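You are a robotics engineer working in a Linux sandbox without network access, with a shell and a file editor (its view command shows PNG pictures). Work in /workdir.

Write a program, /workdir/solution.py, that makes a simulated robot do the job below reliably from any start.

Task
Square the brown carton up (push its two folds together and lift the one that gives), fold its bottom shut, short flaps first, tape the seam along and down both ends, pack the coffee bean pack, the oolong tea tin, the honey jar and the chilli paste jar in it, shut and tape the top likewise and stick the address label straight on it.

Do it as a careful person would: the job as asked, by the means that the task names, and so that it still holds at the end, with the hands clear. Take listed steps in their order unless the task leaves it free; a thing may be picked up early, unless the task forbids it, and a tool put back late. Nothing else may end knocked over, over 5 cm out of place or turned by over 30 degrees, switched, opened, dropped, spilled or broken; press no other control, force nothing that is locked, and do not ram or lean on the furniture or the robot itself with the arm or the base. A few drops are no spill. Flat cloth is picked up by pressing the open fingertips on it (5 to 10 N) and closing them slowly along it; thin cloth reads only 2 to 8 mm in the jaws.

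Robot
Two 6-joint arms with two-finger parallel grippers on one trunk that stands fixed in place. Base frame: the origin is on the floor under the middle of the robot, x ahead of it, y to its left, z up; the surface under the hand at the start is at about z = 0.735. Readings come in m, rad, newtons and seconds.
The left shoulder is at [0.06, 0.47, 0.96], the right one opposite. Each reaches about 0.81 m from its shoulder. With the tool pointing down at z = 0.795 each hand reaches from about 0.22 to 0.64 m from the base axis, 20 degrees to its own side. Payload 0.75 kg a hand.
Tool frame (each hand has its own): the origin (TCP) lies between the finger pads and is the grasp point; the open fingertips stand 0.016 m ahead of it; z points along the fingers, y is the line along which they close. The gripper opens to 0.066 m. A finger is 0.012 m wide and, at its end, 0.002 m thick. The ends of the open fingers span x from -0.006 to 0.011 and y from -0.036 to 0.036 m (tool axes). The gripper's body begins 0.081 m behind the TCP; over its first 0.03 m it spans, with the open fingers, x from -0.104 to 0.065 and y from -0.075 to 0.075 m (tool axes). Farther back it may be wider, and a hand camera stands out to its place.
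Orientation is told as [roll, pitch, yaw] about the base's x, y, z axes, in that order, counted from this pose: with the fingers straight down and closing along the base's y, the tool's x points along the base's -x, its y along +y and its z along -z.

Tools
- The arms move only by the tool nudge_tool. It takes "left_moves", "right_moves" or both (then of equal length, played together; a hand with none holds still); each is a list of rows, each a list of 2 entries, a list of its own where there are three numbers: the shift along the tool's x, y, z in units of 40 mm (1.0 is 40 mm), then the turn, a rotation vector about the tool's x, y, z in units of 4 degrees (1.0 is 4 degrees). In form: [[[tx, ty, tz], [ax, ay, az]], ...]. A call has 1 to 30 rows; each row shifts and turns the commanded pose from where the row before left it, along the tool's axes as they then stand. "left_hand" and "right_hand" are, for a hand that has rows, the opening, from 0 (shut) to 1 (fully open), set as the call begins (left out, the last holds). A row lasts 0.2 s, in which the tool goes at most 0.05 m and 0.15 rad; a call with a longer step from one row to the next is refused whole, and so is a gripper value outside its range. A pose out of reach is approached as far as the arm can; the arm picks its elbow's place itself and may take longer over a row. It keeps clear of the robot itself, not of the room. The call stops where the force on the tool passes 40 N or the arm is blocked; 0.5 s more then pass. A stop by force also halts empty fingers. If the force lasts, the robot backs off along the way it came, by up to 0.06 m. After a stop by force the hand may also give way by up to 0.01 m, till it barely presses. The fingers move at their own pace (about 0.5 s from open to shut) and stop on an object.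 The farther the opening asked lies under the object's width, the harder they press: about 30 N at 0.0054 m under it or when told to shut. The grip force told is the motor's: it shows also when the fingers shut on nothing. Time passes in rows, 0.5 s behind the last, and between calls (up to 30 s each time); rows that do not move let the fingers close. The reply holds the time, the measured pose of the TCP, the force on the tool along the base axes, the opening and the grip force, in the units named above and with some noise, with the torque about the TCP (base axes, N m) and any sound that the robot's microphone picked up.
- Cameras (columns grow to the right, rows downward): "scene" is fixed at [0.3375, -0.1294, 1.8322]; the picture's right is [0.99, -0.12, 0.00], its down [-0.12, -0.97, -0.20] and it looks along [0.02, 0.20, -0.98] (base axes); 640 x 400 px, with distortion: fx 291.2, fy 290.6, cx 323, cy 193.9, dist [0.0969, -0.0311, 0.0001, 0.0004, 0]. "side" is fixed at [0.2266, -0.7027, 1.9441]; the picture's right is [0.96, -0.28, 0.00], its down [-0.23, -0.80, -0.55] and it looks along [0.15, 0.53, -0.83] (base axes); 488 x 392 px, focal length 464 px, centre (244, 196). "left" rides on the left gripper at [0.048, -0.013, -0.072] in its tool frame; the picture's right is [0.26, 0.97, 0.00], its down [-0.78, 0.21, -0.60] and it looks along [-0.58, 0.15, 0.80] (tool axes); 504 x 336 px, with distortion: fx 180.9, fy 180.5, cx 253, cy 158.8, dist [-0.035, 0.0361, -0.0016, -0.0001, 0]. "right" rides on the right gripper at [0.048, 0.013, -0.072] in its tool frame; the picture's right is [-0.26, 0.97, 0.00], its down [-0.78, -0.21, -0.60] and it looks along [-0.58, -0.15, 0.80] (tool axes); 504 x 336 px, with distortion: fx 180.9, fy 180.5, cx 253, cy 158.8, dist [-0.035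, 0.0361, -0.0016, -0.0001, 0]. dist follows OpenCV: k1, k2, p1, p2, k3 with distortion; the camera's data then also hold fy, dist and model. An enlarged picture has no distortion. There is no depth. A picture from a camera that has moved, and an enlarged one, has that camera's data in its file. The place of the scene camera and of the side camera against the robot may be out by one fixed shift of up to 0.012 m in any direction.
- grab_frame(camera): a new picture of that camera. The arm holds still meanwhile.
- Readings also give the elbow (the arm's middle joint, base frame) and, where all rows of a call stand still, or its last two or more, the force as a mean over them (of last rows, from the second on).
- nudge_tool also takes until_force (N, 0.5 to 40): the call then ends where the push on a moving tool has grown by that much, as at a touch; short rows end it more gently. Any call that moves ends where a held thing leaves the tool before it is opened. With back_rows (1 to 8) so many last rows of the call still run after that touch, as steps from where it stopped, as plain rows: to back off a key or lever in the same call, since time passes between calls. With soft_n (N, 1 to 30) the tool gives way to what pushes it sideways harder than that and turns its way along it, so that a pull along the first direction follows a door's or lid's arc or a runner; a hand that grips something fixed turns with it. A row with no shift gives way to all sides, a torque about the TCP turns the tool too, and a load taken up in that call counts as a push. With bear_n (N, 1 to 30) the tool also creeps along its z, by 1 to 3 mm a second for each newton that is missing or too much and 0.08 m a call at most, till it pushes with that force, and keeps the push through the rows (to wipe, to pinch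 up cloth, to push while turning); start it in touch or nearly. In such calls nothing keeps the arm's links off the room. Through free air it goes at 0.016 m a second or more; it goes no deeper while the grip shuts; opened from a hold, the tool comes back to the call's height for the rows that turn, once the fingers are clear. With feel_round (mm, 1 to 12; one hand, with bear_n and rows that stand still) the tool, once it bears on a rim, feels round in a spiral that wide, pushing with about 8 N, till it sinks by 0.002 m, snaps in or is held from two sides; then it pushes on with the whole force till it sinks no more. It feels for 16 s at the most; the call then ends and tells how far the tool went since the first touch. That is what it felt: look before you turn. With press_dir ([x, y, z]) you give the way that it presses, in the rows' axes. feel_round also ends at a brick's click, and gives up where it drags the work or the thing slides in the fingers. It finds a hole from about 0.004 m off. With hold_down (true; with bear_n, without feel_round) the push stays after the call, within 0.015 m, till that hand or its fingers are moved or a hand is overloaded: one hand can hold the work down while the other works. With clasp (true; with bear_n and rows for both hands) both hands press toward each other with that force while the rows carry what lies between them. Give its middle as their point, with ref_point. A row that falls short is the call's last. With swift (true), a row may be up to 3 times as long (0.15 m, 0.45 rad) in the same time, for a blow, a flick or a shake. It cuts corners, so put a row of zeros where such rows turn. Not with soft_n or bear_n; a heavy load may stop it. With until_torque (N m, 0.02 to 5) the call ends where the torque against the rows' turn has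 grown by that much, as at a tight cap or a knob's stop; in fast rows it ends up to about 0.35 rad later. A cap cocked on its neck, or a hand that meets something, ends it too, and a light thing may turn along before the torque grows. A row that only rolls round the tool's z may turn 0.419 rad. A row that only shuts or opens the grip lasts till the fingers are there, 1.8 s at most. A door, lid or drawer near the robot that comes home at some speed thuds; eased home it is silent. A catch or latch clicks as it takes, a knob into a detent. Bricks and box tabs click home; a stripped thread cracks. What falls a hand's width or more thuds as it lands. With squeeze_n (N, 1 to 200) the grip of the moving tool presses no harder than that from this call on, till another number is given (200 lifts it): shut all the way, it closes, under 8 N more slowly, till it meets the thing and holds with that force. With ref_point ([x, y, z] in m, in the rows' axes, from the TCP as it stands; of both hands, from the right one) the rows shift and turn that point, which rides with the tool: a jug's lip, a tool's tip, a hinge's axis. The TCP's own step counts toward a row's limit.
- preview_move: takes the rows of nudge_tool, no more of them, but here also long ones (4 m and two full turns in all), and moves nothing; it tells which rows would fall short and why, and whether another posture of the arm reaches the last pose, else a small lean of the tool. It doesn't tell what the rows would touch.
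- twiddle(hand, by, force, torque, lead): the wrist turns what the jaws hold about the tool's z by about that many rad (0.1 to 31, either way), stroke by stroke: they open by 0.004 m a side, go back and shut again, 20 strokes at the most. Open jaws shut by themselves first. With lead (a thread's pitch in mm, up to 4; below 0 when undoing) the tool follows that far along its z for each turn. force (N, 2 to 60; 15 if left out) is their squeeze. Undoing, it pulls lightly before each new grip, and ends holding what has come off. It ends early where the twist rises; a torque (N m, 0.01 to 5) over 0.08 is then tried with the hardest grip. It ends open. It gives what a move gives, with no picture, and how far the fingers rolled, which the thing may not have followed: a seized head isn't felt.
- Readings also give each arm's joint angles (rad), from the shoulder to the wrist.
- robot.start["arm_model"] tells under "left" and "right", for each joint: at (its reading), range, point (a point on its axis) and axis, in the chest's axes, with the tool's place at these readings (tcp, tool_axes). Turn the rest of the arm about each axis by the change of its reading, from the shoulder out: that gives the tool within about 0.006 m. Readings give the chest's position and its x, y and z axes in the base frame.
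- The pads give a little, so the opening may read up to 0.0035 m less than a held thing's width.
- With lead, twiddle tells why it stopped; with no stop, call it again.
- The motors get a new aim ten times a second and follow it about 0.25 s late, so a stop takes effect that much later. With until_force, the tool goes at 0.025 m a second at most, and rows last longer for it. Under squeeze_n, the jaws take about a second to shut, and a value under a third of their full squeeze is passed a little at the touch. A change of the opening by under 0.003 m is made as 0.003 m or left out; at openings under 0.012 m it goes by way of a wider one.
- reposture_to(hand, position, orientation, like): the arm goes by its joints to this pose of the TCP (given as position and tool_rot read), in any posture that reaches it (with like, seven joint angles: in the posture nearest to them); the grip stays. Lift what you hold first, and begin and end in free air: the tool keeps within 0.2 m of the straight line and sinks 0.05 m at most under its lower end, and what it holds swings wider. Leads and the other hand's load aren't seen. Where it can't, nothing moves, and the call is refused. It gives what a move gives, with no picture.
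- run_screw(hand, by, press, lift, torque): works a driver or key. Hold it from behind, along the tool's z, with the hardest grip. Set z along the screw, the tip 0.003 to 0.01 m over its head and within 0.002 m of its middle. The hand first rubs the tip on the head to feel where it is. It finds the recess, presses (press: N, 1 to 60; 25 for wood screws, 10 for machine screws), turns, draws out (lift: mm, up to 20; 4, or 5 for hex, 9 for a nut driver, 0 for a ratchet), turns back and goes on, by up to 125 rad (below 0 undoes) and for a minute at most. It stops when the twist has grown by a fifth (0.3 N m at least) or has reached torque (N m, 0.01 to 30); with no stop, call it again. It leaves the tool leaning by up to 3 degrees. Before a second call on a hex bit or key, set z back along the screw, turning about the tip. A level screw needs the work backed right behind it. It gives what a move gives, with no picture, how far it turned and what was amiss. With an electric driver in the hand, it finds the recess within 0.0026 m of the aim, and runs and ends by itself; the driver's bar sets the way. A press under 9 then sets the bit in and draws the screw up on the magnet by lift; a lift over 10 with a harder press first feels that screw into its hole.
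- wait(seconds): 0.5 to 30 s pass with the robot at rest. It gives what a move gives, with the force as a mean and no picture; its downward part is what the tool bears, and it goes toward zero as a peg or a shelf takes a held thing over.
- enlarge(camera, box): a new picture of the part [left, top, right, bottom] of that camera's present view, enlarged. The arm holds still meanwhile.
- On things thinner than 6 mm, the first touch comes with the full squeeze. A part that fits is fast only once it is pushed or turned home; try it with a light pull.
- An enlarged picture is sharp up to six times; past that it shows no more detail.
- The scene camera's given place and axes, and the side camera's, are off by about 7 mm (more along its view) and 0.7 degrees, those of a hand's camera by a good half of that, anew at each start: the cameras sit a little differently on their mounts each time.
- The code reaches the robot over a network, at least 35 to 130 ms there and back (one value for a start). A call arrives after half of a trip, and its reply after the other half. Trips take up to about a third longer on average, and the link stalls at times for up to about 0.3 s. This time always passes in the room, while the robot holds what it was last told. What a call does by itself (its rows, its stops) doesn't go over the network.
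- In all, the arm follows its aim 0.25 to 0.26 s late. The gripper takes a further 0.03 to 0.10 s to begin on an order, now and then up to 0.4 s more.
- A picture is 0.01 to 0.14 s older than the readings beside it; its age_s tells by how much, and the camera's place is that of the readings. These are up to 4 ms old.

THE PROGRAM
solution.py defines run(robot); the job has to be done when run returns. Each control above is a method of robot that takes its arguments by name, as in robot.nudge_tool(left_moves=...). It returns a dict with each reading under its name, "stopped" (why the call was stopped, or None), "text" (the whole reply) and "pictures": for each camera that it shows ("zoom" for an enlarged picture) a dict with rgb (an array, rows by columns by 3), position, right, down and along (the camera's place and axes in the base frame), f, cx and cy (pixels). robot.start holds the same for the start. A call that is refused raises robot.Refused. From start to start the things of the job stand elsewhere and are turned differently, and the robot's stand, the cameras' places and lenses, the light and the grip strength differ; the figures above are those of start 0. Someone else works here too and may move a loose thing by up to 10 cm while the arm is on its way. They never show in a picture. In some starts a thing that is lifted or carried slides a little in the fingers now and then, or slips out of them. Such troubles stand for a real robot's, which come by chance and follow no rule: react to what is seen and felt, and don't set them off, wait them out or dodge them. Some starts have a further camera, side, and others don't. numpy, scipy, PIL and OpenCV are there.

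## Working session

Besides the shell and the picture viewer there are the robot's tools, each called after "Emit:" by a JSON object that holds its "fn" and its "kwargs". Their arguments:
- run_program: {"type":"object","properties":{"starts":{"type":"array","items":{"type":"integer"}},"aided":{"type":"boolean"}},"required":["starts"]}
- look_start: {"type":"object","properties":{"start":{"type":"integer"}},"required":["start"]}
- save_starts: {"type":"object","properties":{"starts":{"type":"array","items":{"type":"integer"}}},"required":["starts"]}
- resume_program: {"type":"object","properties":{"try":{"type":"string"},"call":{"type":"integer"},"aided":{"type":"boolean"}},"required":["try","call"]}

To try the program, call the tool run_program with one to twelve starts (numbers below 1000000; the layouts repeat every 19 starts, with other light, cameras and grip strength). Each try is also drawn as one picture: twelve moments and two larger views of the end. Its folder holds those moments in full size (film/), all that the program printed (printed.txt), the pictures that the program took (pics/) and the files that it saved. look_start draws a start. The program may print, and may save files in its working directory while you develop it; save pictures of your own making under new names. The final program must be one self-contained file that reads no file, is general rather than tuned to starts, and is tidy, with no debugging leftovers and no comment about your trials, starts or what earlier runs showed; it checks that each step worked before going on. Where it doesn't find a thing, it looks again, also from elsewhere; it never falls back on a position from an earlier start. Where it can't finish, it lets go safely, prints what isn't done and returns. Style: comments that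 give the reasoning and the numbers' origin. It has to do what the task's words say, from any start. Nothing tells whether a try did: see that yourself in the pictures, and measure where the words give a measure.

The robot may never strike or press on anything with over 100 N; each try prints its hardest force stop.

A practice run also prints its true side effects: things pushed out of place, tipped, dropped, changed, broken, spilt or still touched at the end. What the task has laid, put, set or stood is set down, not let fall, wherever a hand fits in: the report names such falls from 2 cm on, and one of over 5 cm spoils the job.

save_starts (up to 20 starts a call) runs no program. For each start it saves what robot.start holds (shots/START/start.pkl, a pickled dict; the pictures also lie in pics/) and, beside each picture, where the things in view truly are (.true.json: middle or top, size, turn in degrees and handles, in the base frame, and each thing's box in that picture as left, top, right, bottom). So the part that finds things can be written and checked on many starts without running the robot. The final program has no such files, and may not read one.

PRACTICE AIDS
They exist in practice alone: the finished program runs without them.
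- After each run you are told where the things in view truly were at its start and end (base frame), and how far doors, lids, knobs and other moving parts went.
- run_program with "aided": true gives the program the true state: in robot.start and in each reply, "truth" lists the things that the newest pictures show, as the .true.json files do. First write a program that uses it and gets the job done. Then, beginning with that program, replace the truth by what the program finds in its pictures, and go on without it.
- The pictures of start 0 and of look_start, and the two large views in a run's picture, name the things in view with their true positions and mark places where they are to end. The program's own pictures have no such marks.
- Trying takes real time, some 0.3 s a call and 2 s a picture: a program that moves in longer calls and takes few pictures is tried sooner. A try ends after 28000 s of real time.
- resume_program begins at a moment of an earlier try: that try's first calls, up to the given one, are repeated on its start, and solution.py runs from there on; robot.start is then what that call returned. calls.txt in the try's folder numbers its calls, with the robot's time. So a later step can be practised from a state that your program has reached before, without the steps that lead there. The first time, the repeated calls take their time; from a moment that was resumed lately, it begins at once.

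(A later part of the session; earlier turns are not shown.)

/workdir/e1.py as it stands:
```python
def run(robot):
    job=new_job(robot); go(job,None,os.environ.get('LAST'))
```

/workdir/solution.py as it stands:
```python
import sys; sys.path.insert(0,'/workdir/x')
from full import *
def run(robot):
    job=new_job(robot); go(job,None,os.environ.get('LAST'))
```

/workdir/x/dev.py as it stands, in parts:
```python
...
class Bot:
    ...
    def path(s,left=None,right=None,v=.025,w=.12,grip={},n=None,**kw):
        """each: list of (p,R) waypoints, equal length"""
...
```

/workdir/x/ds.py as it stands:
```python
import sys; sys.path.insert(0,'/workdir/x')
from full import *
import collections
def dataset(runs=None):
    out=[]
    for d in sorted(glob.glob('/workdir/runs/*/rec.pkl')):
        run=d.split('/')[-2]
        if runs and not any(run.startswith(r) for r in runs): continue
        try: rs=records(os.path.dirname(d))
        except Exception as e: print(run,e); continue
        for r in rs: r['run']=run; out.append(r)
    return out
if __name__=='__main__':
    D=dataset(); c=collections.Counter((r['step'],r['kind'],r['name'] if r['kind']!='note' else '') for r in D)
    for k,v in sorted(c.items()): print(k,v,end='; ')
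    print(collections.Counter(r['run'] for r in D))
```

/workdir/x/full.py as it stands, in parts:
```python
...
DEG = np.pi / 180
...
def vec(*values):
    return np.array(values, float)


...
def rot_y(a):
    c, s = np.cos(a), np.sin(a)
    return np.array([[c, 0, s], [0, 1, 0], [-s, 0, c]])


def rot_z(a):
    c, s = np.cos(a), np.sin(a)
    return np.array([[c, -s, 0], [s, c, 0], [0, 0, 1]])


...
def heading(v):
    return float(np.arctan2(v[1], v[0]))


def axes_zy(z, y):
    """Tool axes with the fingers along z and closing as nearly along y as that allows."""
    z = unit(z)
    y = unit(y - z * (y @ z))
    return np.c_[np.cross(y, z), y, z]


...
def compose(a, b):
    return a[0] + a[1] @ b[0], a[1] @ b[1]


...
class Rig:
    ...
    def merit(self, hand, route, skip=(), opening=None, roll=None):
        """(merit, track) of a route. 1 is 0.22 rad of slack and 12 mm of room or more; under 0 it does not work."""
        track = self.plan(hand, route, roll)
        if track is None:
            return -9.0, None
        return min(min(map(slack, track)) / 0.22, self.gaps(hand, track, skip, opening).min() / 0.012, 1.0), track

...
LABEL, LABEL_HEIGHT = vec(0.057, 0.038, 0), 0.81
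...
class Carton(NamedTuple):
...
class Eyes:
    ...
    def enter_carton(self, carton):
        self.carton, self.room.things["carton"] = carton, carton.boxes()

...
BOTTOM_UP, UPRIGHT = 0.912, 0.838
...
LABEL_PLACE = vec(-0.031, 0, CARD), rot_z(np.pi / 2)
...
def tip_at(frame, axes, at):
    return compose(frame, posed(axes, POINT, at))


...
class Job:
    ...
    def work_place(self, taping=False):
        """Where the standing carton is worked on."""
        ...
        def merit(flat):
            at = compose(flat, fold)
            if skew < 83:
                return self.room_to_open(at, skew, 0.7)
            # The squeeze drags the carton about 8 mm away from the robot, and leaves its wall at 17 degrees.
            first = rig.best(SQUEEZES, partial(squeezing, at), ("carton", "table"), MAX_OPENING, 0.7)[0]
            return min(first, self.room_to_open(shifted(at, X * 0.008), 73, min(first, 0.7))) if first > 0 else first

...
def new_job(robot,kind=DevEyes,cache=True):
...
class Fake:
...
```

```bash
cd /workdir && cat src/c5_eyes.py; ls; ls runs 2>/dev/null | tail -5
```

```text
FOUND = 0.52        # the finders score 0.64 to 1 on their thing, and under 0.45 by chance


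class Eyes:
    """Finds the things, keeps their last poses and enters them into the room."""

    FINDERS = {"carton": find_flat, "gun": find_gun, "label": find_label,
               **{name: partial(find_good, name=name) for name in GOODS}}
    BOXES = {"gun": [(0 * Z, vec(0.054, 0.054, GUN_HALF), 0.054), (vec(-0.125, -0.026, 0), vec(0.065, 0.01, 0.02)),
                     (vec(0.085, -0.045, 0), vec(0.033, 0.028, GUN_HALF), 0.02), (vec(-0.05, -0.005, -0.026), vec(0.022, 0.027, 0.003))],
             "label": [(vec(0.026, 0, -0.0375), vec(0.059, 0.06, 0.0375)), (0 * Z, LABEL)],
             **{name: [(Z * size[2] / 2, vec(*size[:3]) / 2, size[0] / 2 * (size[0] == size[1]))] for name, size in GOODS.items()}}

    def __init__(self, rig):
        self.rig, self.room, self.cameras = rig, rig.room, Cameras(rig)
        self.at, self.wood, self.corner = {}, None, None
        self.carton, self.others = Carton(BASE), []     # the carton as it should be, and as it may be if a step has gone wrong
        self.quality, self.edges = 0.0, None    # how well its edges showed at the last look, and that picture's edges
        self.unsure = []                        # the things that the survey did not show clearly

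    def expect(self, **changes):
        """Notes what a step should have made of the carton."""
        self.others = [self.carton] + self.others[:1]
        self.enter_carton(self.carton._replace(**changes))

    def expect_lying(self, fold, skew):
        """The same for a carton that has been opened, which may have sprung back by any angle."""
        self.expect(**lying_at(fold, skew))
        self.others = [self.carton._replace(**lying_at(fold, other)) for other in (0, 20, 40, 58, 72, 86) if abs(other - skew) > 8]

    def enter_carton(self, carton):
        self.carton, self.room.things["carton"] = carton, carton.boxes()

    def enter(self, name, pose):
        if name == "carton":
            self.enter_carton(flat_carton(pose))
        else:
            self.at[name] = pose
            self.room.put(name, pose, *self.BOXES[name])

    def take_stock(self):
        """Finds all things. Returns the plan of the table and, for its pixels, the heights of the level faces."""
        views = self.cameras.survey()
        table = Plan(views, vec(0.52, 0.12, TABLE), (0.36, 0.8))
        self.wood = wood_tints(Plan(views, vec(0.48, 0.1, TABLE), (0.17, 0.5)))
        self.corner = find_corner(table, self.wood)
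        # The end of a wooden wall abuts on the table's left side, from 0.29 m behind that corner.
        self.room.put("wall", (self.corner, np.eye(3)), (vec(0.48, 0.25, 0.5), vec(0.2, 0.255, 1)))
        self.unsure = []
        for name, finder in self.FINDERS.items():
            # Gun and label are sought where the right hand reaches, the goods where the left does; all before the leaflet.
            y = {"carton": 0.1, "gun": -0.25, "label": -0.25}.get(name, min(0.45, self.corner[1] - 0.2))
            score, pose = finder(views, self.wood, vec(self.corner[0] + 0.19, y), (0.2, 0.45 if name == "carton" else 0.32))
            P('   STOCK', name, round(score, 2), pose[0], round(heading(pose[1][:, 0]) / DEG, 1))  # DEV
            if score < FOUND:
                self.unsure.append(name)
            self.enter(name, pose)
        tray = self.enter_tray(views)
        foot = find_leaflet(table, self.wood)
        if foot:
            self.room.put("leaflet", (foot[0], foot[1] @ rot_y(27 * DEG)), (vec(0.02, 0, 0.15), vec(0.02, 0.22, 0.15)))

        def hidden(*names):
            return grown(table.cover(self.room.corners(*names)), 4)

        seen, flat = Colours(table.rgb, self.wood), self.carton.flat()
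        wood = grown(grown((np.abs(seen.yellow) < 0.15) & (np.abs(seen.warm) < 0.2) & (seen.light > -0.7) & table.shown, 10), -10)
        heights = np.where(wood & ~hidden("tray", "leaflet", *self.FINDERS) & (table.grid[..., 0] > self.corner[0] + 0.005), TABLE, np.nan)
        # The flat carton's upper side rises from 7 mm at its left fold to 12 mm over the 0.15 m of its narrow wall.
        rise = np.clip((FLAT[1] - (table.grid - flat[0]) @ flat[1][:, 1]) / 0.15, 0, 1)
        for face, covered, z in (([placed(flat, block(0, FLAT))], hidden("gun", *GOODS), TABLE + 0.007 + 0.0052 * rise),
                                 ([placed(tray, block(0, vec(0.078, 0.078, 0)))], hidden(*GOODS), TRAY_FLOOR),
                                 ([placed(self.at["label"], block(0, LABEL))], hidden(), LABEL_HEIGHT)):
            heights = np.where(grown(table.cover(face), -3) & ~covered, z, heights)
        return table, heights

    def enter_tray(self, views):
        middle = np.mean([self.at[name][0] for name in GOODS], axis=0)
        tray = find_tray(views, self.wood, middle, self.room.corners(*GOODS))
        self.room.put("tray", tray, (0 * Z, TRAY, 0.015))
        return tray

    def scene(self, centre, radius):
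        """An enlarged picture of the scene camera, with the arms masked out."""
        view = self.cameras.zoom(centre, radius)
        if view is None:
            raise Trouble("something has got out of the scene camera's view")
        view.hidden = view.behind(np.concatenate([self.rig.arm_balls(hand) for hand in HANDS]))
        return view

    def close_up(self, hand):
        """A hand camera's picture, with its own fingers and the other arm masked out."""
        view, q = self.cameras.from_hand(hand)
        tool, half = self.rig.arms[hand].tool(q), self.rig.width(hand) / 2
        finger = np.r_[block(vec(0, half + 0.002, TIP), vec(0.007, 0.003, 0)), block(vec(0, half + 0.012, -0.04), vec(0.02, 0.013, 0))]
        view.hidden = view.cover([placed(tool, finger * vec(1, side, 1)) for side in (1, -1)]) | view.behind(self.rig.arm_balls(other_hand(hand)))
        return view

    def hides(self, balls, name):
        """The share of a thing that balls hide from the scene camera."""
        view = self.cameras.whole()
        thing = view.cover(self.room.corners(name))
        return (thing & view.behind(balls)).sum() / max(thing.sum(), 1)

    def view_of(self, name, wide):
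        """A picture of the scene camera round a thing; if wide, as far as someone may have moved it."""
        if name == "carton":
            return self.scene(place(self.carton.top, -Z * 0.04), 0.36 if wide else 0.25)
        view = self.scene(self.at[name][0], (0.28 if name == "gun" else 0.2) if wide else 0.17)
        view.hidden |= view.cover(self.room.corners("carton"))
        return view

    def find(self, name, view, wide, wood=None):
        """Looks for a thing in a picture, near its last place or widely round it. Enters it if it is there."""
        wood = wood or self.wood
        if name == "carton":
            return self.find_carton(view, wide, wood)
        near = self.at[name][0]
        reach = (0.24 if name == "gun" else 0.17) if wide else 0.08
        score, pose = self.FINDERS[name]([view], wood, near, (reach + 0.1 * (name == "gun"),) * 2)
        self.told(name, view, score, pose, wide)  # DEV
        if score > FOUND:
            self.enter(name, pose)
        return score > FOUND

    def find_carton(self, view, wide, wood):
        tracker, fits = Tracker(view, wood), []
        for guess in [self.carton] + self.others:
            flaps = 0 if guess.lies() or guess.upper[0] == 90 else 60 if wide else 36
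            fits.append(tracker.fit(guess, *((132, 45) if wide else (36, 12)), (-8, 0, 8) if guess.lies() else (0,), flaps))
        quality, carton = max(fits, key=lambda fit: fit[0] + 0.015 * (fit is fits[0]))
        if carton.skew > 83:
            score, flat = find_flat([view], wood, carton.lid()[0][0], (0.3, 0.35))
            carton, quality = flat_carton(flat), max(quality, 0.2) * (score > 0.8)
        self.told("carton", view, quality, carton, wide, [round(fit[0], 2) for fit in fits])  # DEV
        if quality < 0.17 + 0.02 * wide or carton.lid()[0][0][0] < self.corner[0]:
            return False
        self.others, self.quality, self.edges = [], tracker.quality(carton), tracker
        self.enter_carton(carton)
        self.review(tracker)
        return True

    def in_place(self, name, edges, least=0.07, within=0.006):
        """Whether a picture shows the outline of a small thing that near to where it should be."""
        lines = placed(self.at[name], outline(name))
        tried = np.array(list(product(np.arange(-5, 6) * 0.003, repeat=2)))
        evidence, shift = edges.best(lambda numbers: lines + vec(*numbers, 0), tried, vec(0.002, 0.002))
        self.seen = name, round(evidence, 2), np.round(shift * 1000)  # DEV
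        return evidence > least and norm(shift) < within

    def taped_to(self):
        """For six stretches of the seam, from right to left: whether the last look showed both edges of tape there."""
        lines = np.array([[[[np.linspace(vec(x * side, y, CARD), vec(x * side, y + 0.035, CARD), 8)]
                            for x in TAPE_HALF + np.arange(-5, 6) / 1000] for side in (1, -1)] for y in np.arange(-3, 3) * 0.035])
        evidence = self.edges.along(self.edges.fine, placed(self.carton.top, lines)).max(-1).mean(-1)
        P('   TAPE', np.round(evidence, 2))  # DEV
        return evidence > 0.14      # 0.22 to 0.35 with tape, under 0.1 on bare card

    def label_turn(self, expected):
        """By how much the label that the last look showed on the carton is turned from a pose; None if none showed."""
        tried = np.array(list(product(np.arange(-5, 6) * 0.003, np.arange(-7, 8) * 0.003, np.arange(-5, 6) * 3 * DEG)))
        evidence, change = self.edges.best(lambda change: placed(nudged(expected, change), outline("label")), tried, vec(0.002, 0.002, DEG))
        P('   LABEL', round(evidence, 2), np.round(change * [1000, 1000, 1 / DEG], 1))  # DEV
        return change[2] if evidence > 0.18 else None       # 0.27 to 0.36 with it, up to 0.12 without

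    def review(self, edges):
        """Finds those of the carton's neighbours anew that a picture of it does not show in their places."""
        view, found = edges.view, []
        hidden = view.hidden | view.cover(self.room.corners("carton"))
        for name in [name for name in self.at if name in self.room.things]:
            pixels = view.pixels(placed(self.at[name], outline(name)))
            if view.shows(pixels).all() and not sampled(hidden, pixels).any() and not self.in_place(name, edges):
                P('   REVIEW', *self.seen)  # DEV
                found.append(self.find(name, self.view_of(name, True), True) and name in GOODS)
        if sum(found) > 1 and all(name in self.room.things for name in GOODS):
            self.enter_tray([self.scene(self.at["honey jar"][0], 0.25)])

    def moved(self, name, hand):
        """Whether a thing is no longer where it was, now that the hand has come up to it and hides part of it."""
        if name != "carton":
            view = self.close_up(hand)
            out = not self.in_place(name, Edges(view))  # DEV
            self.told_moved(name, view, out, *self.seen[1:])  # DEV
            return not self.in_place(name, Edges(view))
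        view = self.view_of(name, False)
        quality, carton = Tracker(view, self.wood).fit(self.carton, 32, 6)
        distance, angle = apart(carton.lid()[0], self.carton.lid()[0])
        self.told_moved(name, view, quality < 0.55 * self.quality or distance > 0.008 or angle > 4 * DEG, round(quality, 2), round(self.quality, 2), round(distance * 1000), round(angle / DEG, 1))  # DEV
        return quality < 0.55 * self.quality or distance > 0.008 or angle > 4 * DEG

    def gun_in_hand(self):
        """The tool's pose in the frame of the gun, which droops, slides and wobbles between the fingers."""
        view, q = self.cameras.from_hand("right")
        tool = self.rig.arms["right"].tool(q)

        def grasp(numbers):
            droop, along, up, *wobble = numbers
            return GUN_GRASP[0] + vec(along, 0, up), rot_y(-droop) @ GUN_GRASP[1] @ rot(vec(wobble[0], 0, wobble[1]))

        tried = np.array(list(product(np.arange(0, 60, 3) * DEG, np.arange(-5, 3) * 0.003, np.arange(-2, 4) * 0.003, [0], [0])))
        evidence, numbers = Edges(view).best(lambda numbers: placed(compose(tool, invert(grasp(numbers))), GUN_RIMS),
                                             tried, vec(2 * DEG, 0.002, 0.002, 2 * DEG, 2 * DEG))
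        self.told_gun(view, evidence, numbers, grasp(numbers))  # DEV
        if evidence < 0.15:     # it scores 0.22 to 0.38
            raise Trouble("the tape gun does not sit in the hand as it should")
        return grasp(numbers)
L
S
build.py
dry
e1.py
e2.py
mont.py
pics
runs
shots
solution.py
src
start0
v
x
105_start46
105_start47
105_start49
105_start51
105_start56
```

```bash
cd /workdir && cat x/h1.py; grep -h "CHOICE take the label\|CHOICE lay the label" /tmp/dry/*/log.txt | paste - - | cut -c1-150; cat src/a_math.py | sed -n 1,199p
```

```text
import os,sys; os.environ['DRY']='1'; sys.path.insert(0,'/workdir/x')
import full; from full import *
class Got(Exception): pass
def merit_of(job,action):
    def begin(name,options,routes_of,what,opening,skip=()):
        raise Got(job.rig.best(options,partial(routes_of,job.eyes.carton.top),(name,*skip),opening))
    job.begin=begin
    try: action()
    except Got as g: return g.args[0]
if __name__=='__main__':
  for lay in map(int,sys.argv[1:]):
    job=new_job(Fake(lay)); y=job.work_place()[0][1]; print('layout',lay,'corner',job.eyes.corner[0].round(2),'y',y.round(3))
    for dy in (-.04,0,.04):
      for yaw in (-10,0,10):
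        out=[]
        for x in (.42,.44,.46,.48,.5,.52,.54):
            job.eyes.enter_carton(Carton(**lying_at(compose((vec(x,y+dy,TABLE),rot_z(yaw*DEG)),(Y*LONG,np.eye(3))),0)))
            m=merit_of(job,lambda:job.stand_up(BOTTOM_UP)); out.append(f'{m[0]:.1f}'+(f'/{m[1][0][2]}' if m[1] else ''))
        print(dy,yaw,*out)
   CHOICE take the label 1.0 (35, 1, 0)	   CHOICE lay the label on 1.0 (35, 1, 0)
   CHOICE take the label 1.0 (42, 1, 35)	   CHOICE lay the label on 1.0 (42, 1, 35)
   CHOICE take the label 1.0 (42, 1, 0)	   CHOICE lay the label on 1.0 (42, 1, 0)
   CHOICE take the label 1.0 (42, 1, -20)	   CHOICE lay the label on 0.64 (42, 1, -20)
   CHOICE take the label 1.0 (42, 1, 0)	   CHOICE lay the label on 1.0 (42, 1, 0)
   CHOICE take the label 1.0 (42, 1, 0)	   CHOICE lay the label on 1.0 (42, 1, 0)
   CHOICE take the label 1.0 (42, 1, 0)	   CHOICE lay the label on 1.0 (42, 1, 0)
   CHOICE take the label 1.0 (42, 1, 0)	   CHOICE lay the label on 1.0 (42, 1, 0)
   CHOICE take the label 1.0 (42, 1, 0)	   CHOICE lay the label on 1.0 (42, 1, 0)
   CHOICE take the label 1.0 (35, 1, 0)	   CHOICE lay the label on 1.0 (35, 1, 0)
   CHOICE take the label 1.0 (42, 1, 0)	   CHOICE lay the label on 1.0 (42, 1, 0)
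   CHOICE take the label 1.0 (35, 1, 0)	   CHOICE lay the label on 1.0 (35, 1, 0)
   CHOICE take the label 1.0 (42, 1, 35)	   CHOICE lay the label on 1.0 (42, 1, 35)
   CHOICE take the label 1.0 (42, 1, 35)	   CHOICE lay the label on 1.0 (42, 1, 35)
   CHOICE take the label 1.0 (35, 1, 0)	   CHOICE lay the label on 1.0 (35, 1, 0)
   CHOICE take the label 1.0 (42, 1, 0)	   CHOICE lay the label on 1.0 (42, 1, 0)
   CHOICE take the label 1.0 (42, 1, 0)	   CHOICE lay the label on 1.0 (42, 1, 0)
   CHOICE take the label 0.78 (42, -1, -20)	   CHOICE lay the label on 0.51 (42, -1, -20)
   CHOICE take the label 1.0 (42, 1, -20)	   CHOICE lay the label on 0.91 (42, 1, -20)
from functools import partial
from itertools import product
from typing import NamedTuple

import cv2
import numpy as np
from scipy.optimize import least_squares
from scipy.spatial.transform import Rotation

# ------------------------------------------------------------------ geometry
# A pose is a pair (position, rotation matrix); the matrix's columns are the frame's axes in the base frame.

X, Y, Z = np.eye(3)
DEG = np.pi / 180
TABLE = 0.735                       # height of the table top, as the task gives it
DOWN = np.diag([-1.0, 1.0, -1.0])   # the tool's axes at roll = pitch = yaw = 0
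BASE = np.zeros(3), np.eye(3)


class Trouble(Exception):
    """A step cannot go on; the text says why."""


class Stop(Trouble):
    """The robot has stopped a move."""


class Slip(Trouble):
    """A thing has left the fingers."""


def vec(*values):
    return np.array(values, float)


def norm(v):
    return float(np.linalg.norm(v))


def unit(v):
    return np.asarray(v, float) / norm(v)


def rot_x(a):
    c, s = np.cos(a), np.sin(a)
    return np.array([[1, 0, 0], [0, c, -s], [0, s, c]])


def rot_y(a):
    c, s = np.cos(a), np.sin(a)
    return np.array([[c, 0, s], [0, 1, 0], [-s, 0, c]])


def rot_z(a):
    c, s = np.cos(a), np.sin(a)
    return np.array([[c, -s, 0], [s, c, 0], [0, 0, 1]])


def rot(v):
    """Rotation matrix of a rotation vector."""
    return cv2.Rodrigues(np.asarray(v, float))[0]


def rotvec(m):
    return Rotation.from_matrix(m).as_rotvec()


def wrap(a, period=2 * np.pi):
    return (a + period / 2) % period - period / 2


def heading(v):
    return float(np.arctan2(v[1], v[0]))


def axes_zy(z, y):
    """Tool axes with the fingers along z and closing as nearly along y as that allows."""
    z = unit(z)
    y = unit(y - z * (y @ z))
    return np.c_[np.cross(y, z), y, z]


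def axes_zx(z, x):
    """Tool axes with the fingers along z and the camera's side as nearly toward x as that allows."""
    return axes_zy(z, np.cross(z, x))


def compose(a, b):
    return a[0] + a[1] @ b[0], a[1] @ b[1]


def place(pose, point):
    """Where a point that is given in a pose's frame lies."""
    return pose[0] + pose[1] @ point


def posed(axes, point, at):
    """The pose with these axes that has its own `point` at the place `at`."""
    return at - axes @ point, axes


def invert(a):
    return -a[1].T @ a[0], a[1].T


def between(a, b, t):
    return a[0] + (b[0] - a[0]) * t, a[1] @ rot(rotvec(a[1].T @ b[1]) * t)


def shifted(pose, d):
    return pose[0] + d, pose[1]


def as_pose(six):
    return six[:3], rot(six[3:6])


def apart(a, b):
    """Distance and angle between two poses."""
    return norm(a[0] - b[0]), norm(rotvec(a[1].T @ b[1]))


def nudged(pose, change):
    """A pose that is shifted on the table by change[:2] and turned there by change[2]."""
    return pose[0] + vec(*change[:2], 0), rot_z(change[2]) @ pose[1]


def placed(pose, points):
    return pose[0] + points @ pose[1].T


def directions(vectors):
    return vectors / np.linalg.norm(vectors, axis=-1, keepdims=True)


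def block(centre, half):
    """The corners of a box."""
    return centre + np.array(list(product((-1, 1), repeat=3))) * half


def circle(centre, radius, count=24):
    """Points on a level circle."""
    angles = np.arange(count) * 2 * np.pi / count
    return centre + radius * np.c_[np.cos(angles), np.sin(angles), 0 * angles]


# ---------------------------------------------------------------- kinematics
# Link lengths, shoulder places and joint ranges are those of robot.start["arm_model"]. Its third joint is fixed and
# left out, and the left arm's yaw and roll joints count the other way round.

HANDS = ("left", "right")
SIDE = {"left": 1, "right": -1}
SIGN = {"left": -1, "right": 1}
SHOULDER = {"left": vec(0.06, 0.47, 0.96), "right": vec(0.06, -0.47, 0.96)}
UPPER_ARM, UPPER_ARM_CRANK = np.hypot(0.3, 0.06), np.arctan2(0.06, 0.3)
FOREARM, WRIST_TO_TCP = 0.3, 0.2
JOINT_LOW = vec(-3.054, -1.815, 0.035, -3.054, -1.832, -3.054)
JOINT_HIGH = vec(3.054, 1.221, 3.106, 3.054, 2.199, 3.054)
FLANGE = np.array([[0, 0, 1.0], [0, 1, 0], [-1, 0, 0]])
TIP = 0.016                         # the fingertips stand this far ahead of the TCP


def other_hand(hand):
    return "right" if hand == "left" else "left"


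def links(hand, q):
    """Elbow, wrist centre and tool pose at the joint angles q."""
    s = SIGN[hand]
    base = rot_z(s * q[0])
    elbow = SHOULDER[hand] + base @ vec(np.sin(q[1] + UPPER_ARM_CRANK), 0, np.cos(q[1] + UPPER_ARM_CRANK)) * UPPER_ARM
    fore = base @ rot_y(q[1] + q[2] - np.pi / 2)
    wrist = elbow + fore[:, 0] * FOREARM
    tool = fore @ rot_x(s * q[3]) @ rot_y(q[4]) @ rot_x(s * q[5]) @ FLANGE
    return elbow, wrist, (wrist + tool[:, 2] * WRIST_TO_TCP, tool)


def forward(hand, q):
    return links(hand, q)[2]


def postures(hand, pose):
    """The two elbow-up sets of joint angles that give the pose (wrist bent either way); none if out of reach."""
    s = SIGN[hand]
    w = pose[0] - pose[1][:, 2] * WRIST_TO_TCP - SHOULDER[hand]
    d = norm(w)
    if not 0.05 < d < UPPER_ARM + FOREARM - 1e-4:
        return []
    yaw = heading(w)
    lift = np.arctan2(np.hypot(w[0], w[1]), w[2]) - np.arccos((UPPER_ARM**2 + d * d - FOREARM**2) / (2 * UPPER_ARM * d))
    bend = np.pi - np.arccos((UPPER_ARM**2 + FOREARM**2 - d * d) / (2 * UPPER_ARM * FOREARM))
    m = (rot_z(yaw) @ rot_y(lift + bend - np.pi / 2)).T @ pose[1] @ FLANGE.T
    return [vec(s * yaw, lift - UPPER_ARM_CRANK, bend + UPPER_ARM_CRANK, s * np.arctan2(k * m[1, 0], -k * m[2, 0]),
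                k * np.arccos(np.clip(m[0, 0], -1, 1)), s * np.arctan2(k * m[0, 1], k * m[0, 2])) for k in (1, -1)]


def slack(q):
    """How far (rad) a posture is from the joints' ends, the stretched elbow and the straight (singular) wrist."""
    return float(min((q - JOINT_LOW).min(), (JOINT_HIGH - q).min(), q[2] - 0.36, abs(q[4]) - 0.1))
```

```bash
cd /workdir && cat > x/h4.py <<'EOF'
import os,sys; os.environ['DRY']='1'; sys.path.insert(0,'/workdir/x')
import full; from full import *
def pinch(frame, at, dip, roll, head):
    return tip_at(frame, axes_zy(rot_z(head * DEG) @ rot_y(dip * DEG) @ X, roll * Z), at)
def end(option): return 0.013 * np.cos(option[2] * DEG) - LABEL[0]
def taking(label, option):
    ahead = rot_z(option[2] * DEG) @ X
    stops = (0.03, 0.0075), (0, 0.0005), (0, 0.006), (0, 0.1)
    return [pinch(label, vec(end(option), 0, z) - ahead * back, *option) for back, z in stops]
def laying(top, option):
    stops = (-0.016, 0.13), (-0.026, 0.085), (0, 0.019)
    return [pinch(compose(top, LABEL_PLACE), vec(end(option) + x, 0, z), *option) for x, z in stops]
dips=(20,25,30,35,42,48,55)
print(LABEL)
for lay in range(19):
    job=new_job(Fake(lay)); rig=job.rig
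    job.eyes.enter_carton(Carton((vec(.4,0,UPRIGHT),np.eye(3)),upper=(90,)*4,lower=(90,)*4))
    to=job.work_place()
    job.eyes.enter_carton(Carton(to,upper=(90,)*4,lower=(90,)*4))
    lab=job.eyes.at['label']
    t=[max(rig.merit('right',taking(lab,(d,r,0)),('label','left','right'),.032)[0] for r in (1,-1)) for d in dips]
    l=[max(rig.merit('right',laying(to,(d,r,0)),('carton','left','right'),0)[0] for r in (1,-1)) for d in dips]
    print(lay,lab[0][:2].round(2),round(heading(lab[1][:,0])/DEG),to[0][:2].round(2),'take',*[f'{v:4.1f}' for v in t],' lay',*[f'{v:4.1f}' for v in l])
EOF
cat build.py | head -40; python3 build.py e1.py >/dev/null; python3 x/h4.py
```

```text
#!/usr/bin/env python3
"""build.py            -> final solution.py (no DEV lines)
   build.py exp.py     -> x/full.py (sources+devtools) and solution.py = experiment importing it"""
import sys,glob,re
src=''.join(open(f).read() for f in sorted(glob.glob('/workdir/src/*.py')))
open('/workdir/x/full.py','w').write(src+'\n'+open('/workdir/x/devtools.py').read())
if len(sys.argv)>1:
    if sys.argv[1]!='-': open('/workdir/solution.py','w').write("import sys; sys.path.insert(0,'/workdir/x')\nfrom full import *\n"+open(sys.argv[1]).read())
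else:
    open('/workdir/solution.py','w').write(''.join(l for l in src.splitlines(True) if not l.rstrip().endswith('# DEV')))
[0.057 0.038 0.   ]
0 [ 0.46 -0.39] 1 [0.4  0.02] take -1.8 -0.3  1.0  1.0  0.7  0.6  0.3  lay  1.0  1.0  1.0  1.0  1.0  1.0  1.0
1 [ 0.38 -0.45] 0 [0.4  0.02] take -9.0 -9.0 -9.0 -9.0 -9.0 -9.0 -9.0  lay  1.0  1.0  1.0  1.0  1.0  1.0  1.0
2 [ 0.44 -0.39] 0 [ 0.4  -0.01] take -2.4 -0.9  0.6  1.0  0.9  0.7  0.5  lay  1.0  1.0  1.0  1.0  1.0  1.0  1.0
3 [ 0.4  -0.47] 0 [ 0.4  -0.01] take -9.0 -2.1 -0.8  0.1 -9.0 -9.0 -9.0  lay  1.0  1.0  1.0  1.0  1.0  1.0  1.0
4 [ 0.39 -0.44] 0 [ 0.4  -0.01] take -3.3 -9.0 -9.0 -9.0 -9.0 -9.0 -9.0  lay  1.0  1.0  1.0  1.0  1.0  1.0  1.0
5 [ 0.46 -0.4 ] 0 [0.4  0.02] take -1.9 -0.4  1.0  1.0  0.8  0.6  0.4  lay  1.0  1.0  1.0  1.0  1.0  1.0  1.0
6 [ 0.45 -0.25] 1 [0.4  0.12] take -2.2 -0.6  0.9  1.0  1.0  1.0  1.0  lay  1.0  1.0  1.0  1.0  1.0  1.0  1.0
7 [ 0.41 -0.35] -1 [0.4  0.05] take -3.0 -1.8 -0.6  0.7  1.0  1.0  1.0  lay  1.0  1.0  1.0  1.0  1.0  1.0  1.0
8 [ 0.38 -0.3 ] -1 [0.4  0.06] take -3.3 -2.3 -1.7 -0.8  0.1  0.4  0.9  lay  1.0  1.0  1.0  1.0  1.0  1.0  1.0
9 [ 0.52 -0.48] 0 [0.42 0.01] take  1.0  1.0  1.0  0.7 -9.0 -9.0 -9.0  lay  1.0  1.0  1.0  1.0  1.0  1.0  1.0
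10 [ 0.43 -0.3 ] 0 [0.4  0.09] take -2.7 -1.1  0.4  1.0  1.0  1.0  1.0  lay  1.0  1.0  1.0  1.0  1.0  1.0  1.0
11 [ 0.48 -0.47] 0 [ 0.4  -0.01] take -0.3  0.9  1.0  0.8 -9.0 -9.0 -9.0  lay  1.0  1.0  1.0  1.0  1.0  1.0  1.0
12 [ 0.47 -0.28] 0 [0.4  0.09] take -0.9  0.4  1.0  1.0  1.0  1.0  1.0  lay  1.0  1.0  1.0  1.0  1.0  1.0  1.0
13 [ 0.4  -0.24] 0 [0.4  0.12] take -3.2 -2.1 -0.8  0.1  1.0  1.0  1.0  lay  1.0  1.0  1.0  1.0  1.0  1.0  1.0
14 [ 0.42 -0.39] 1 [0.4  0.02] take -2.9 -1.5 -0.2  1.0  1.0  0.9  0.6  lay  1.0  1.0  1.0  1.0  1.0  1.0  1.0
15 [ 0.46 -0.32] 0 [0.4  0.05] take -1.8 -0.3  1.0  1.0  1.0  1.0  1.0  lay  1.0  1.0  1.0  1.0  1.0  1.0  1.0
16 [ 0.44 -0.33] 0 [0.4  0.03] take -2.6 -1.0  0.5  1.0  1.0  1.0  1.0  lay  1.0  1.0  1.0  1.0  1.0  1.0  1.0
17 [ 0.44 -0.4 ] 1 [0.4  0.02] take -2.4 -0.9  0.5  1.0  0.7  0.5  0.3  lay  1.0  1.0  1.0  1.0  1.0  1.0  1.0
18 [ 0.41 -0.3 ] 0 [0.4  0.09] take -3.0 -1.8 -0.5  0.8  1.0  1.0  1.0  lay  1.0  1.0  1.0  1.0  1.0  1.0  1.0
```

```bash
cd /workdir && cat src/c3_eyes.py; cat x/pics.py | head -40
```

```text
# -------------------------------------------------------------------- things

LONG, WIDE, HALF_HIGH, CARD, FLAP = 0.1118, 0.0768, 0.051, 0.0035, 0.076
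FLAT = vec(0.1255, 0.186, 0.005)
ROLLER, ROLLER_RADIUS = vec(0.1055, -0.0612, 0), 0.012
GUN_HALF, TAPE_HALF = 0.029, 0.024
HUB = circle(Z * GUN_HALF, 0.0365)
HANDLE = block(vec(-0.125, -0.026, 0), vec(0.065, 0.0095, 0.019))
LABEL, LABEL_HEIGHT = vec(0.057, 0.038, 0), 0.81
TRAY = vec(0.093, 0.093, 0.007)
TRAY_FLOOR = TABLE + 0.005
GOODS = {"coffee bean pack": (0.052, 0.036, 0.078, -0.088), "chilli paste jar": (0.052, 0.052, 0.05, -0.041),
         "honey jar": (0.048, 0.048, 0.062, 0.012), "oolong tea tin": (0.05, 0.05, 0.072, 0.073)}


GUN_GRASP = vec(-0.073, -0.026, 0.004), rot_z(np.pi) @ DOWN
# The rims that the hand's camera sees of the held gun: the hub's, and the tape roll's upper and lower one.
GUN_RIMS = np.array([[rot_z(angle * DEG) @ vec(radius, 0, z) for angle in np.linspace(*arc, 24)]
                     for radius, z, arc in ((0.0363, 0.025, (110, 280)), (0.0524, 0.024, (110, 280)), (0.0524, -0.024, (165, 205)))])


def outline(name):
    """Lines round a thing's top, in its own frame."""
    if name == "gun":
        return np.array([circle(Z * 0.025, 0.0363), circle(Z * 0.024, 0.0524)])
    half, z = (LABEL, 0) if name == "label" else (vec(*GOODS[name][:2], 0) / 2, GOODS[name][2])
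    if half[0] == half[1]:
        return circle(Z * z, half[0])[None]
    corners = half * np.array([(1, 1, 0), (-1, 1, 0), (-1, -1, 0), (1, -1, 0)]) + Z * z
    return np.linspace(corners, np.roll(corners, 1, 0), 12, axis=1)[:, 1:-1]


class Colours:
    """Evidence (-1 to 1) for each material in a picture. The tints count from the table's wood, which takes out the
    camera's colour cast; the card is 0.10 less warm than the wood, white and grey 0.27 less warm and 0.3 less yellow."""

    def __init__(self, rgb, wood):
        self.light, self.warm, self.yellow = (tint - own for tint, own in zip(tints(rgb), wood))
        self.clipped = rgb[..., 0] > 250
        self.grey = np.minimum(ramp(-self.warm, 0.1, 0.2), ramp(-self.yellow, 0.1, 0.22))
        self.red = ramp(self.warm - self.yellow, 0.2, 0.6)
        self.white = np.minimum(self.grey, ramp(blur(rgb.min(-1), 0.8) / min(np.exp(wood[0] + 0.5), 255), 0.6, 0.9))
        self.black = np.minimum(self.grey, ramp(-self.light, 0.3, 0.7))
        card = np.minimum(ramp(-self.warm, 0.01, 0.09), ramp(-np.abs(self.yellow), -0.16, -0.08))
        self.card = np.float32(np.where((self.grey > 0) | self.clipped & (card > -0.5), 0, card))


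def wood_tints(plan):
    light, warm, yellow = (tint[plan.shown] for tint in tints(plan.rgb))
    brown = (np.abs(warm - 0.28) < 0.17) & (np.abs(yellow - 0.3) < 0.15)
    return np.median(light[brown]), np.percentile(warm[brown], 65), np.median(yellow[brown])


def outline_step(plan, outline, outward, width=0.0015):
    """A score for shifts and turns of an outline: the mean step in colour across it."""
    log = np.log(blur(plan.rgb, 0.8) + 8)

    def score(pose):
        outer, inner = (sampled(log, plan.pixels(placed(pose, outline + outward * side))) for side in (width, -width))
        return np.sqrt(np.linalg.norm(outer - inner, axis=1)).mean()
    return score


def find_flat(views, wood, near, reach):
    plan = Plan(views, vec(*near[:2], TABLE + FLAT[2]), reach)
    card = Colours(plan.rgb, wood).card
    _, pose = plan.find(card, box_pattern(*FLAT[:2], 0.02), 245, range(-42, 43, 6))
    solid = block(0, FLAT)
    score, pose = polished(pose, lambda p: total(card, plan.cover([placed(p, solid)])), (0.006, 0.006, 0.05))
    return score / max(total(np.abs(card), plan.cover([placed(pose, solid)])), 8000), pose


def find_gun(views, wood, near, reach):
    plan = Plan(views, vec(*near[:2], TABLE + 2 * GUN_HALF), reach)
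    seen = Colours(plan.rgb, wood)
    _, (at, _) = plan.find(seen.red, disc_pattern(0.037, 0.014), 52)
    roller = np.r_[circle(ROLLER + Z * GUN_HALF, ROLLER_RADIUS), circle(ROLLER - Z * GUN_HALF, ROLLER_RADIUS)]

    def score(pose):
        return total(seen.red, plan.cover([placed(pose, HUB), placed(pose, HANDLE)])) + total(seen.black, plan.cover([placed(pose, roller)]))

    pose = max(((at - Z * GUN_HALF, rot_z(yaw * DEG)) for yaw in range(-180, 180, 4)), key=score)
    best, pose = polished(pose, score, (0.002, 0.002, 0.04))
    return best / 7500, pose


def find_label(views, wood, near, reach, height=LABEL_HEIGHT):
    plan = Plan(views, vec(*near[:2], height), reach)
    white = cv2.morphologyEx(Colours(plan.rgb, wood).white, cv2.MORPH_CLOSE, np.ones((9, 9), np.uint8))
    score, pose = plan.find(white, box_pattern(*LABEL[:2]), 85, range(-90, 90, 10))
    return score / 2, polished(pose, lambda p: total(white, plan.cover([placed(p, block(0, LABEL))])), (0.002, 0.002, 0.08))[1]


def word_pattern(u, v):
    """The word COFFEE on the pack's top, in mm as it is printed: its strokes against their gaps and the paper round it."""
    u, v = u * 1000, v * 1000
    off = [np.abs(np.hypot(u + 18.1, v) - 3.1) + 9 * ((u > -17) & (np.abs(v) < 1.5)), np.abs(np.hypot(u + 10.1, v) - 3.2)]
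    for stem, arms in ((-4.3, (0, 3.2)), (2.4, (0, 3.2)), (9.2, (-3.2, 0, 3.2)), (16.6, (-3.2, 0, 3.2))):
        off += [np.hypot(u - stem, v - np.clip(v, -3.2, 3.2))] + [np.hypot(u - np.clip(u, stem, stem + 4.4), v - arm) for arm in arms]
    off, line = np.min(off, axis=0), (np.abs(u) < 22) & (np.abs(v) < 4)
    return against(off < 0.6, line & (off > 1.1)) + 0.4 * against(line, (np.abs(u) < 23) & (np.abs(np.abs(v) - 10) < 4))


def find_good(views, wood, near, reach, name):
    width, length, height = GOODS[name][:3]
    plan = Plan(views, vec(*near[:2], TRAY_FLOOR + height), reach)
    seen = Colours(plan.rgb, wood)
    if width == length:
        rough = blur(np.abs(seen.light - blur(seen.light, 2)), 1)
        # The metal lid is pale or brown by what it mirrors, but keeps yellowness - 0.6 warmth between 0.24 and 0.3.
        gold = np.min([ramp(-np.abs(seen.yellow - 0.6 * seen.warm - 0.29), -0.17, -0.08),
                       ramp(-np.abs(seen.warm - 0.04), -0.3, -0.2), ramp(-rough, -0.06, -0.03)], axis=0)
        lid = {"chilli paste jar": seen.red, "honey jar": seen.black, "oolong tea tin": gold}[name]
        score, pose = plan.find(lid, disc_pattern(width / 2), 36)
        ring = circle(0, 1, 72)
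        step = outline_step(plan, ring * width / 2, ring)
        inside = np.r_[ring * (width / 2 - 0.006), ring[::2] * width / 4]
        pose = max((nudged(pose, (x / 1000, y / 1000, 0)) for x, y in product(range(-15, 16), repeat=2)),
                   key=lambda p: step(p) - 3 * sampled(rough, plan.pixels(placed(p, inside))).mean())
    else:
        # The pack has the colour of the wood, so it is known by the word on its top.
        ink = cv2.morphologyEx(np.log(plan.rgb[..., 1] + np.float32(8)), cv2.MORPH_BLACKHAT, np.ones((7, 7), np.uint8))
        score, pose = plan.find(ramp(ink / (cv2.dilate(ink, np.ones((7, 7))) + 0.1), 0.1, 0.6), word_pattern, 32, range(0, 360, 3))
    return score / 2, shifted(pose, -Z * height)


def find_tray(views, wood, near, goods):
    plan = Plan(views, vec(*near[:2], TABLE + 2 * TRAY[2]), (0.25, 0.25))
    seen = Colours(plan.rgb, wood)
    wicker = ramp(blur(np.abs(seen.light - blur(seen.light, 2)), 2), 0.01, 0.06) * (seen.grey < 0) * (1 - plan.cover(goods))
    return shifted(plan.find(wicker, box_pattern(*TRAY[:2]), 150, range(0, 90, 3))[1], -Z * TRAY[2])


def find_leaflet(table, wood):
    """The foot of the leaflet that leans behind the things: the longest near edge of the largest white patch."""
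    seen = Colours(table.rgb, wood)
    white = grown(seen.grey > 0, 3) & (seen.light > -0.45) & (table.grid[..., 0] > 0.56)
    patches = cv2.findContours(np.uint8(white), cv2.RETR_EXTERNAL, cv2.CHAIN_APPROX_SIMPLE)[0]
    patch = max(patches, key=cv2.contourArea, default=None)
    if patch is None or cv2.contourArea(patch) < 8000:
        return None
    corners = np.array([table.grid[row, col] for col, row in cv2.approxPolyDP(cv2.convexHull(patch), 6, True)[:, 0]])
    a, b = max(zip(corners, np.roll(corners, 1, 0)), key=lambda edge: abs(edge[0][1] - edge[1][1]) - 3 * (edge[0][0] + edge[1][0]) / 2)
    return (a + b) / 2, rot_z(wrap(heading(b - a) - np.pi / 2, np.pi))


def find_corner(table, wood):
    """The table's near left corner, where the wood begins beside the darker, redder floor."""
    seen = Colours(table.rgb, wood)
    top = (np.abs(seen.yellow) < 0.12) & (np.abs(seen.warm) < 0.15) & (seen.light > -0.6) & table.shown
    row = np.argmax(top[:, np.abs(table.grid[0, :, 1] - 0.1) < 0.4].mean(1) > 0.5)
    return table.grid[row, np.nonzero(top[row + 10:row + 280].mean(0) > 0.2)[0].max(initial=0)]
import sys; sys.path.insert(0,'/workdir/x')
from ds import *
def sheet(items,cols=4,w=380,out='/workdir/v/m.png'):
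    "items: (label, rgb)"
    tiles=[]
    for lab,im in items:
        im=np.ascontiguousarray(np.uint8(np.clip(im,0,255))); h=int(w*im.shape[0]/im.shape[1]); im=cv2.resize(im,(w,h),interpolation=cv2.INTER_AREA)
        cv2.putText(im,lab,(3,13),0,.42,(0,0,0),3); cv2.putText(im,lab,(3,13),0,.42,(255,255,0),1); tiles.append(im)
    H=max(t.shape[0] for t in tiles); rows=-(-len(tiles)//cols); S=np.zeros((H*rows,w*cols,3),np.uint8)
    for i,t in enumerate(tiles): S[i//cols*H:i//cols*H+t.shape[0],i%cols*w:i%cols*w+w]=t
    cv2.imwrite(out,S[...,::-1])
def crop(v,centre,r):
    c=v.pixels(vec(*centre)); s=int(norm(v.pixels(vec(*centre)+X*r)-c)); x,y=int(c[0]),int(c[1])
    return v.rgb[max(y-s,0):y+s,max(x-s,0):x+s]
if __name__=='__main__':
    # pics.py cols w RUN_start:filter ... ; filter = python expr on kind,name,step,n
    items=[]
    for a in sys.argv[3:]:
        run,f=a.split(':',1)
        for r in records('/workdir/runs/'+run):
            if eval(f,dict(r)):
                v=unpack(r); rad=float(os.environ.get('R',0))
                items.append((f"{run[9:]} #{r['n']} {r['step']} {r['name']}",crop(v,(r['true'] or r['guess']).top[0],rad) if rad else v.rgb))
    sheet(items,int(sys.argv[1]),int(sys.argv[2]))
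```

```bash
cd /workdir && R=0.17 python3 x/pics.py 3 500 "105_start41:step=='label' and name=='carton' and n>895" "105_start43:step=='label' and name=='carton' and n>845" "105_start47:step=='label' and name=='carton' and n>787" "105_start49:step=='label' and name=='carton' and n>777" "105_start51:step=='label' and name=='carton' and n>797" "105_start56:step=='label' and name=='carton' and 729<n<735"
```

```text
(no output)
```

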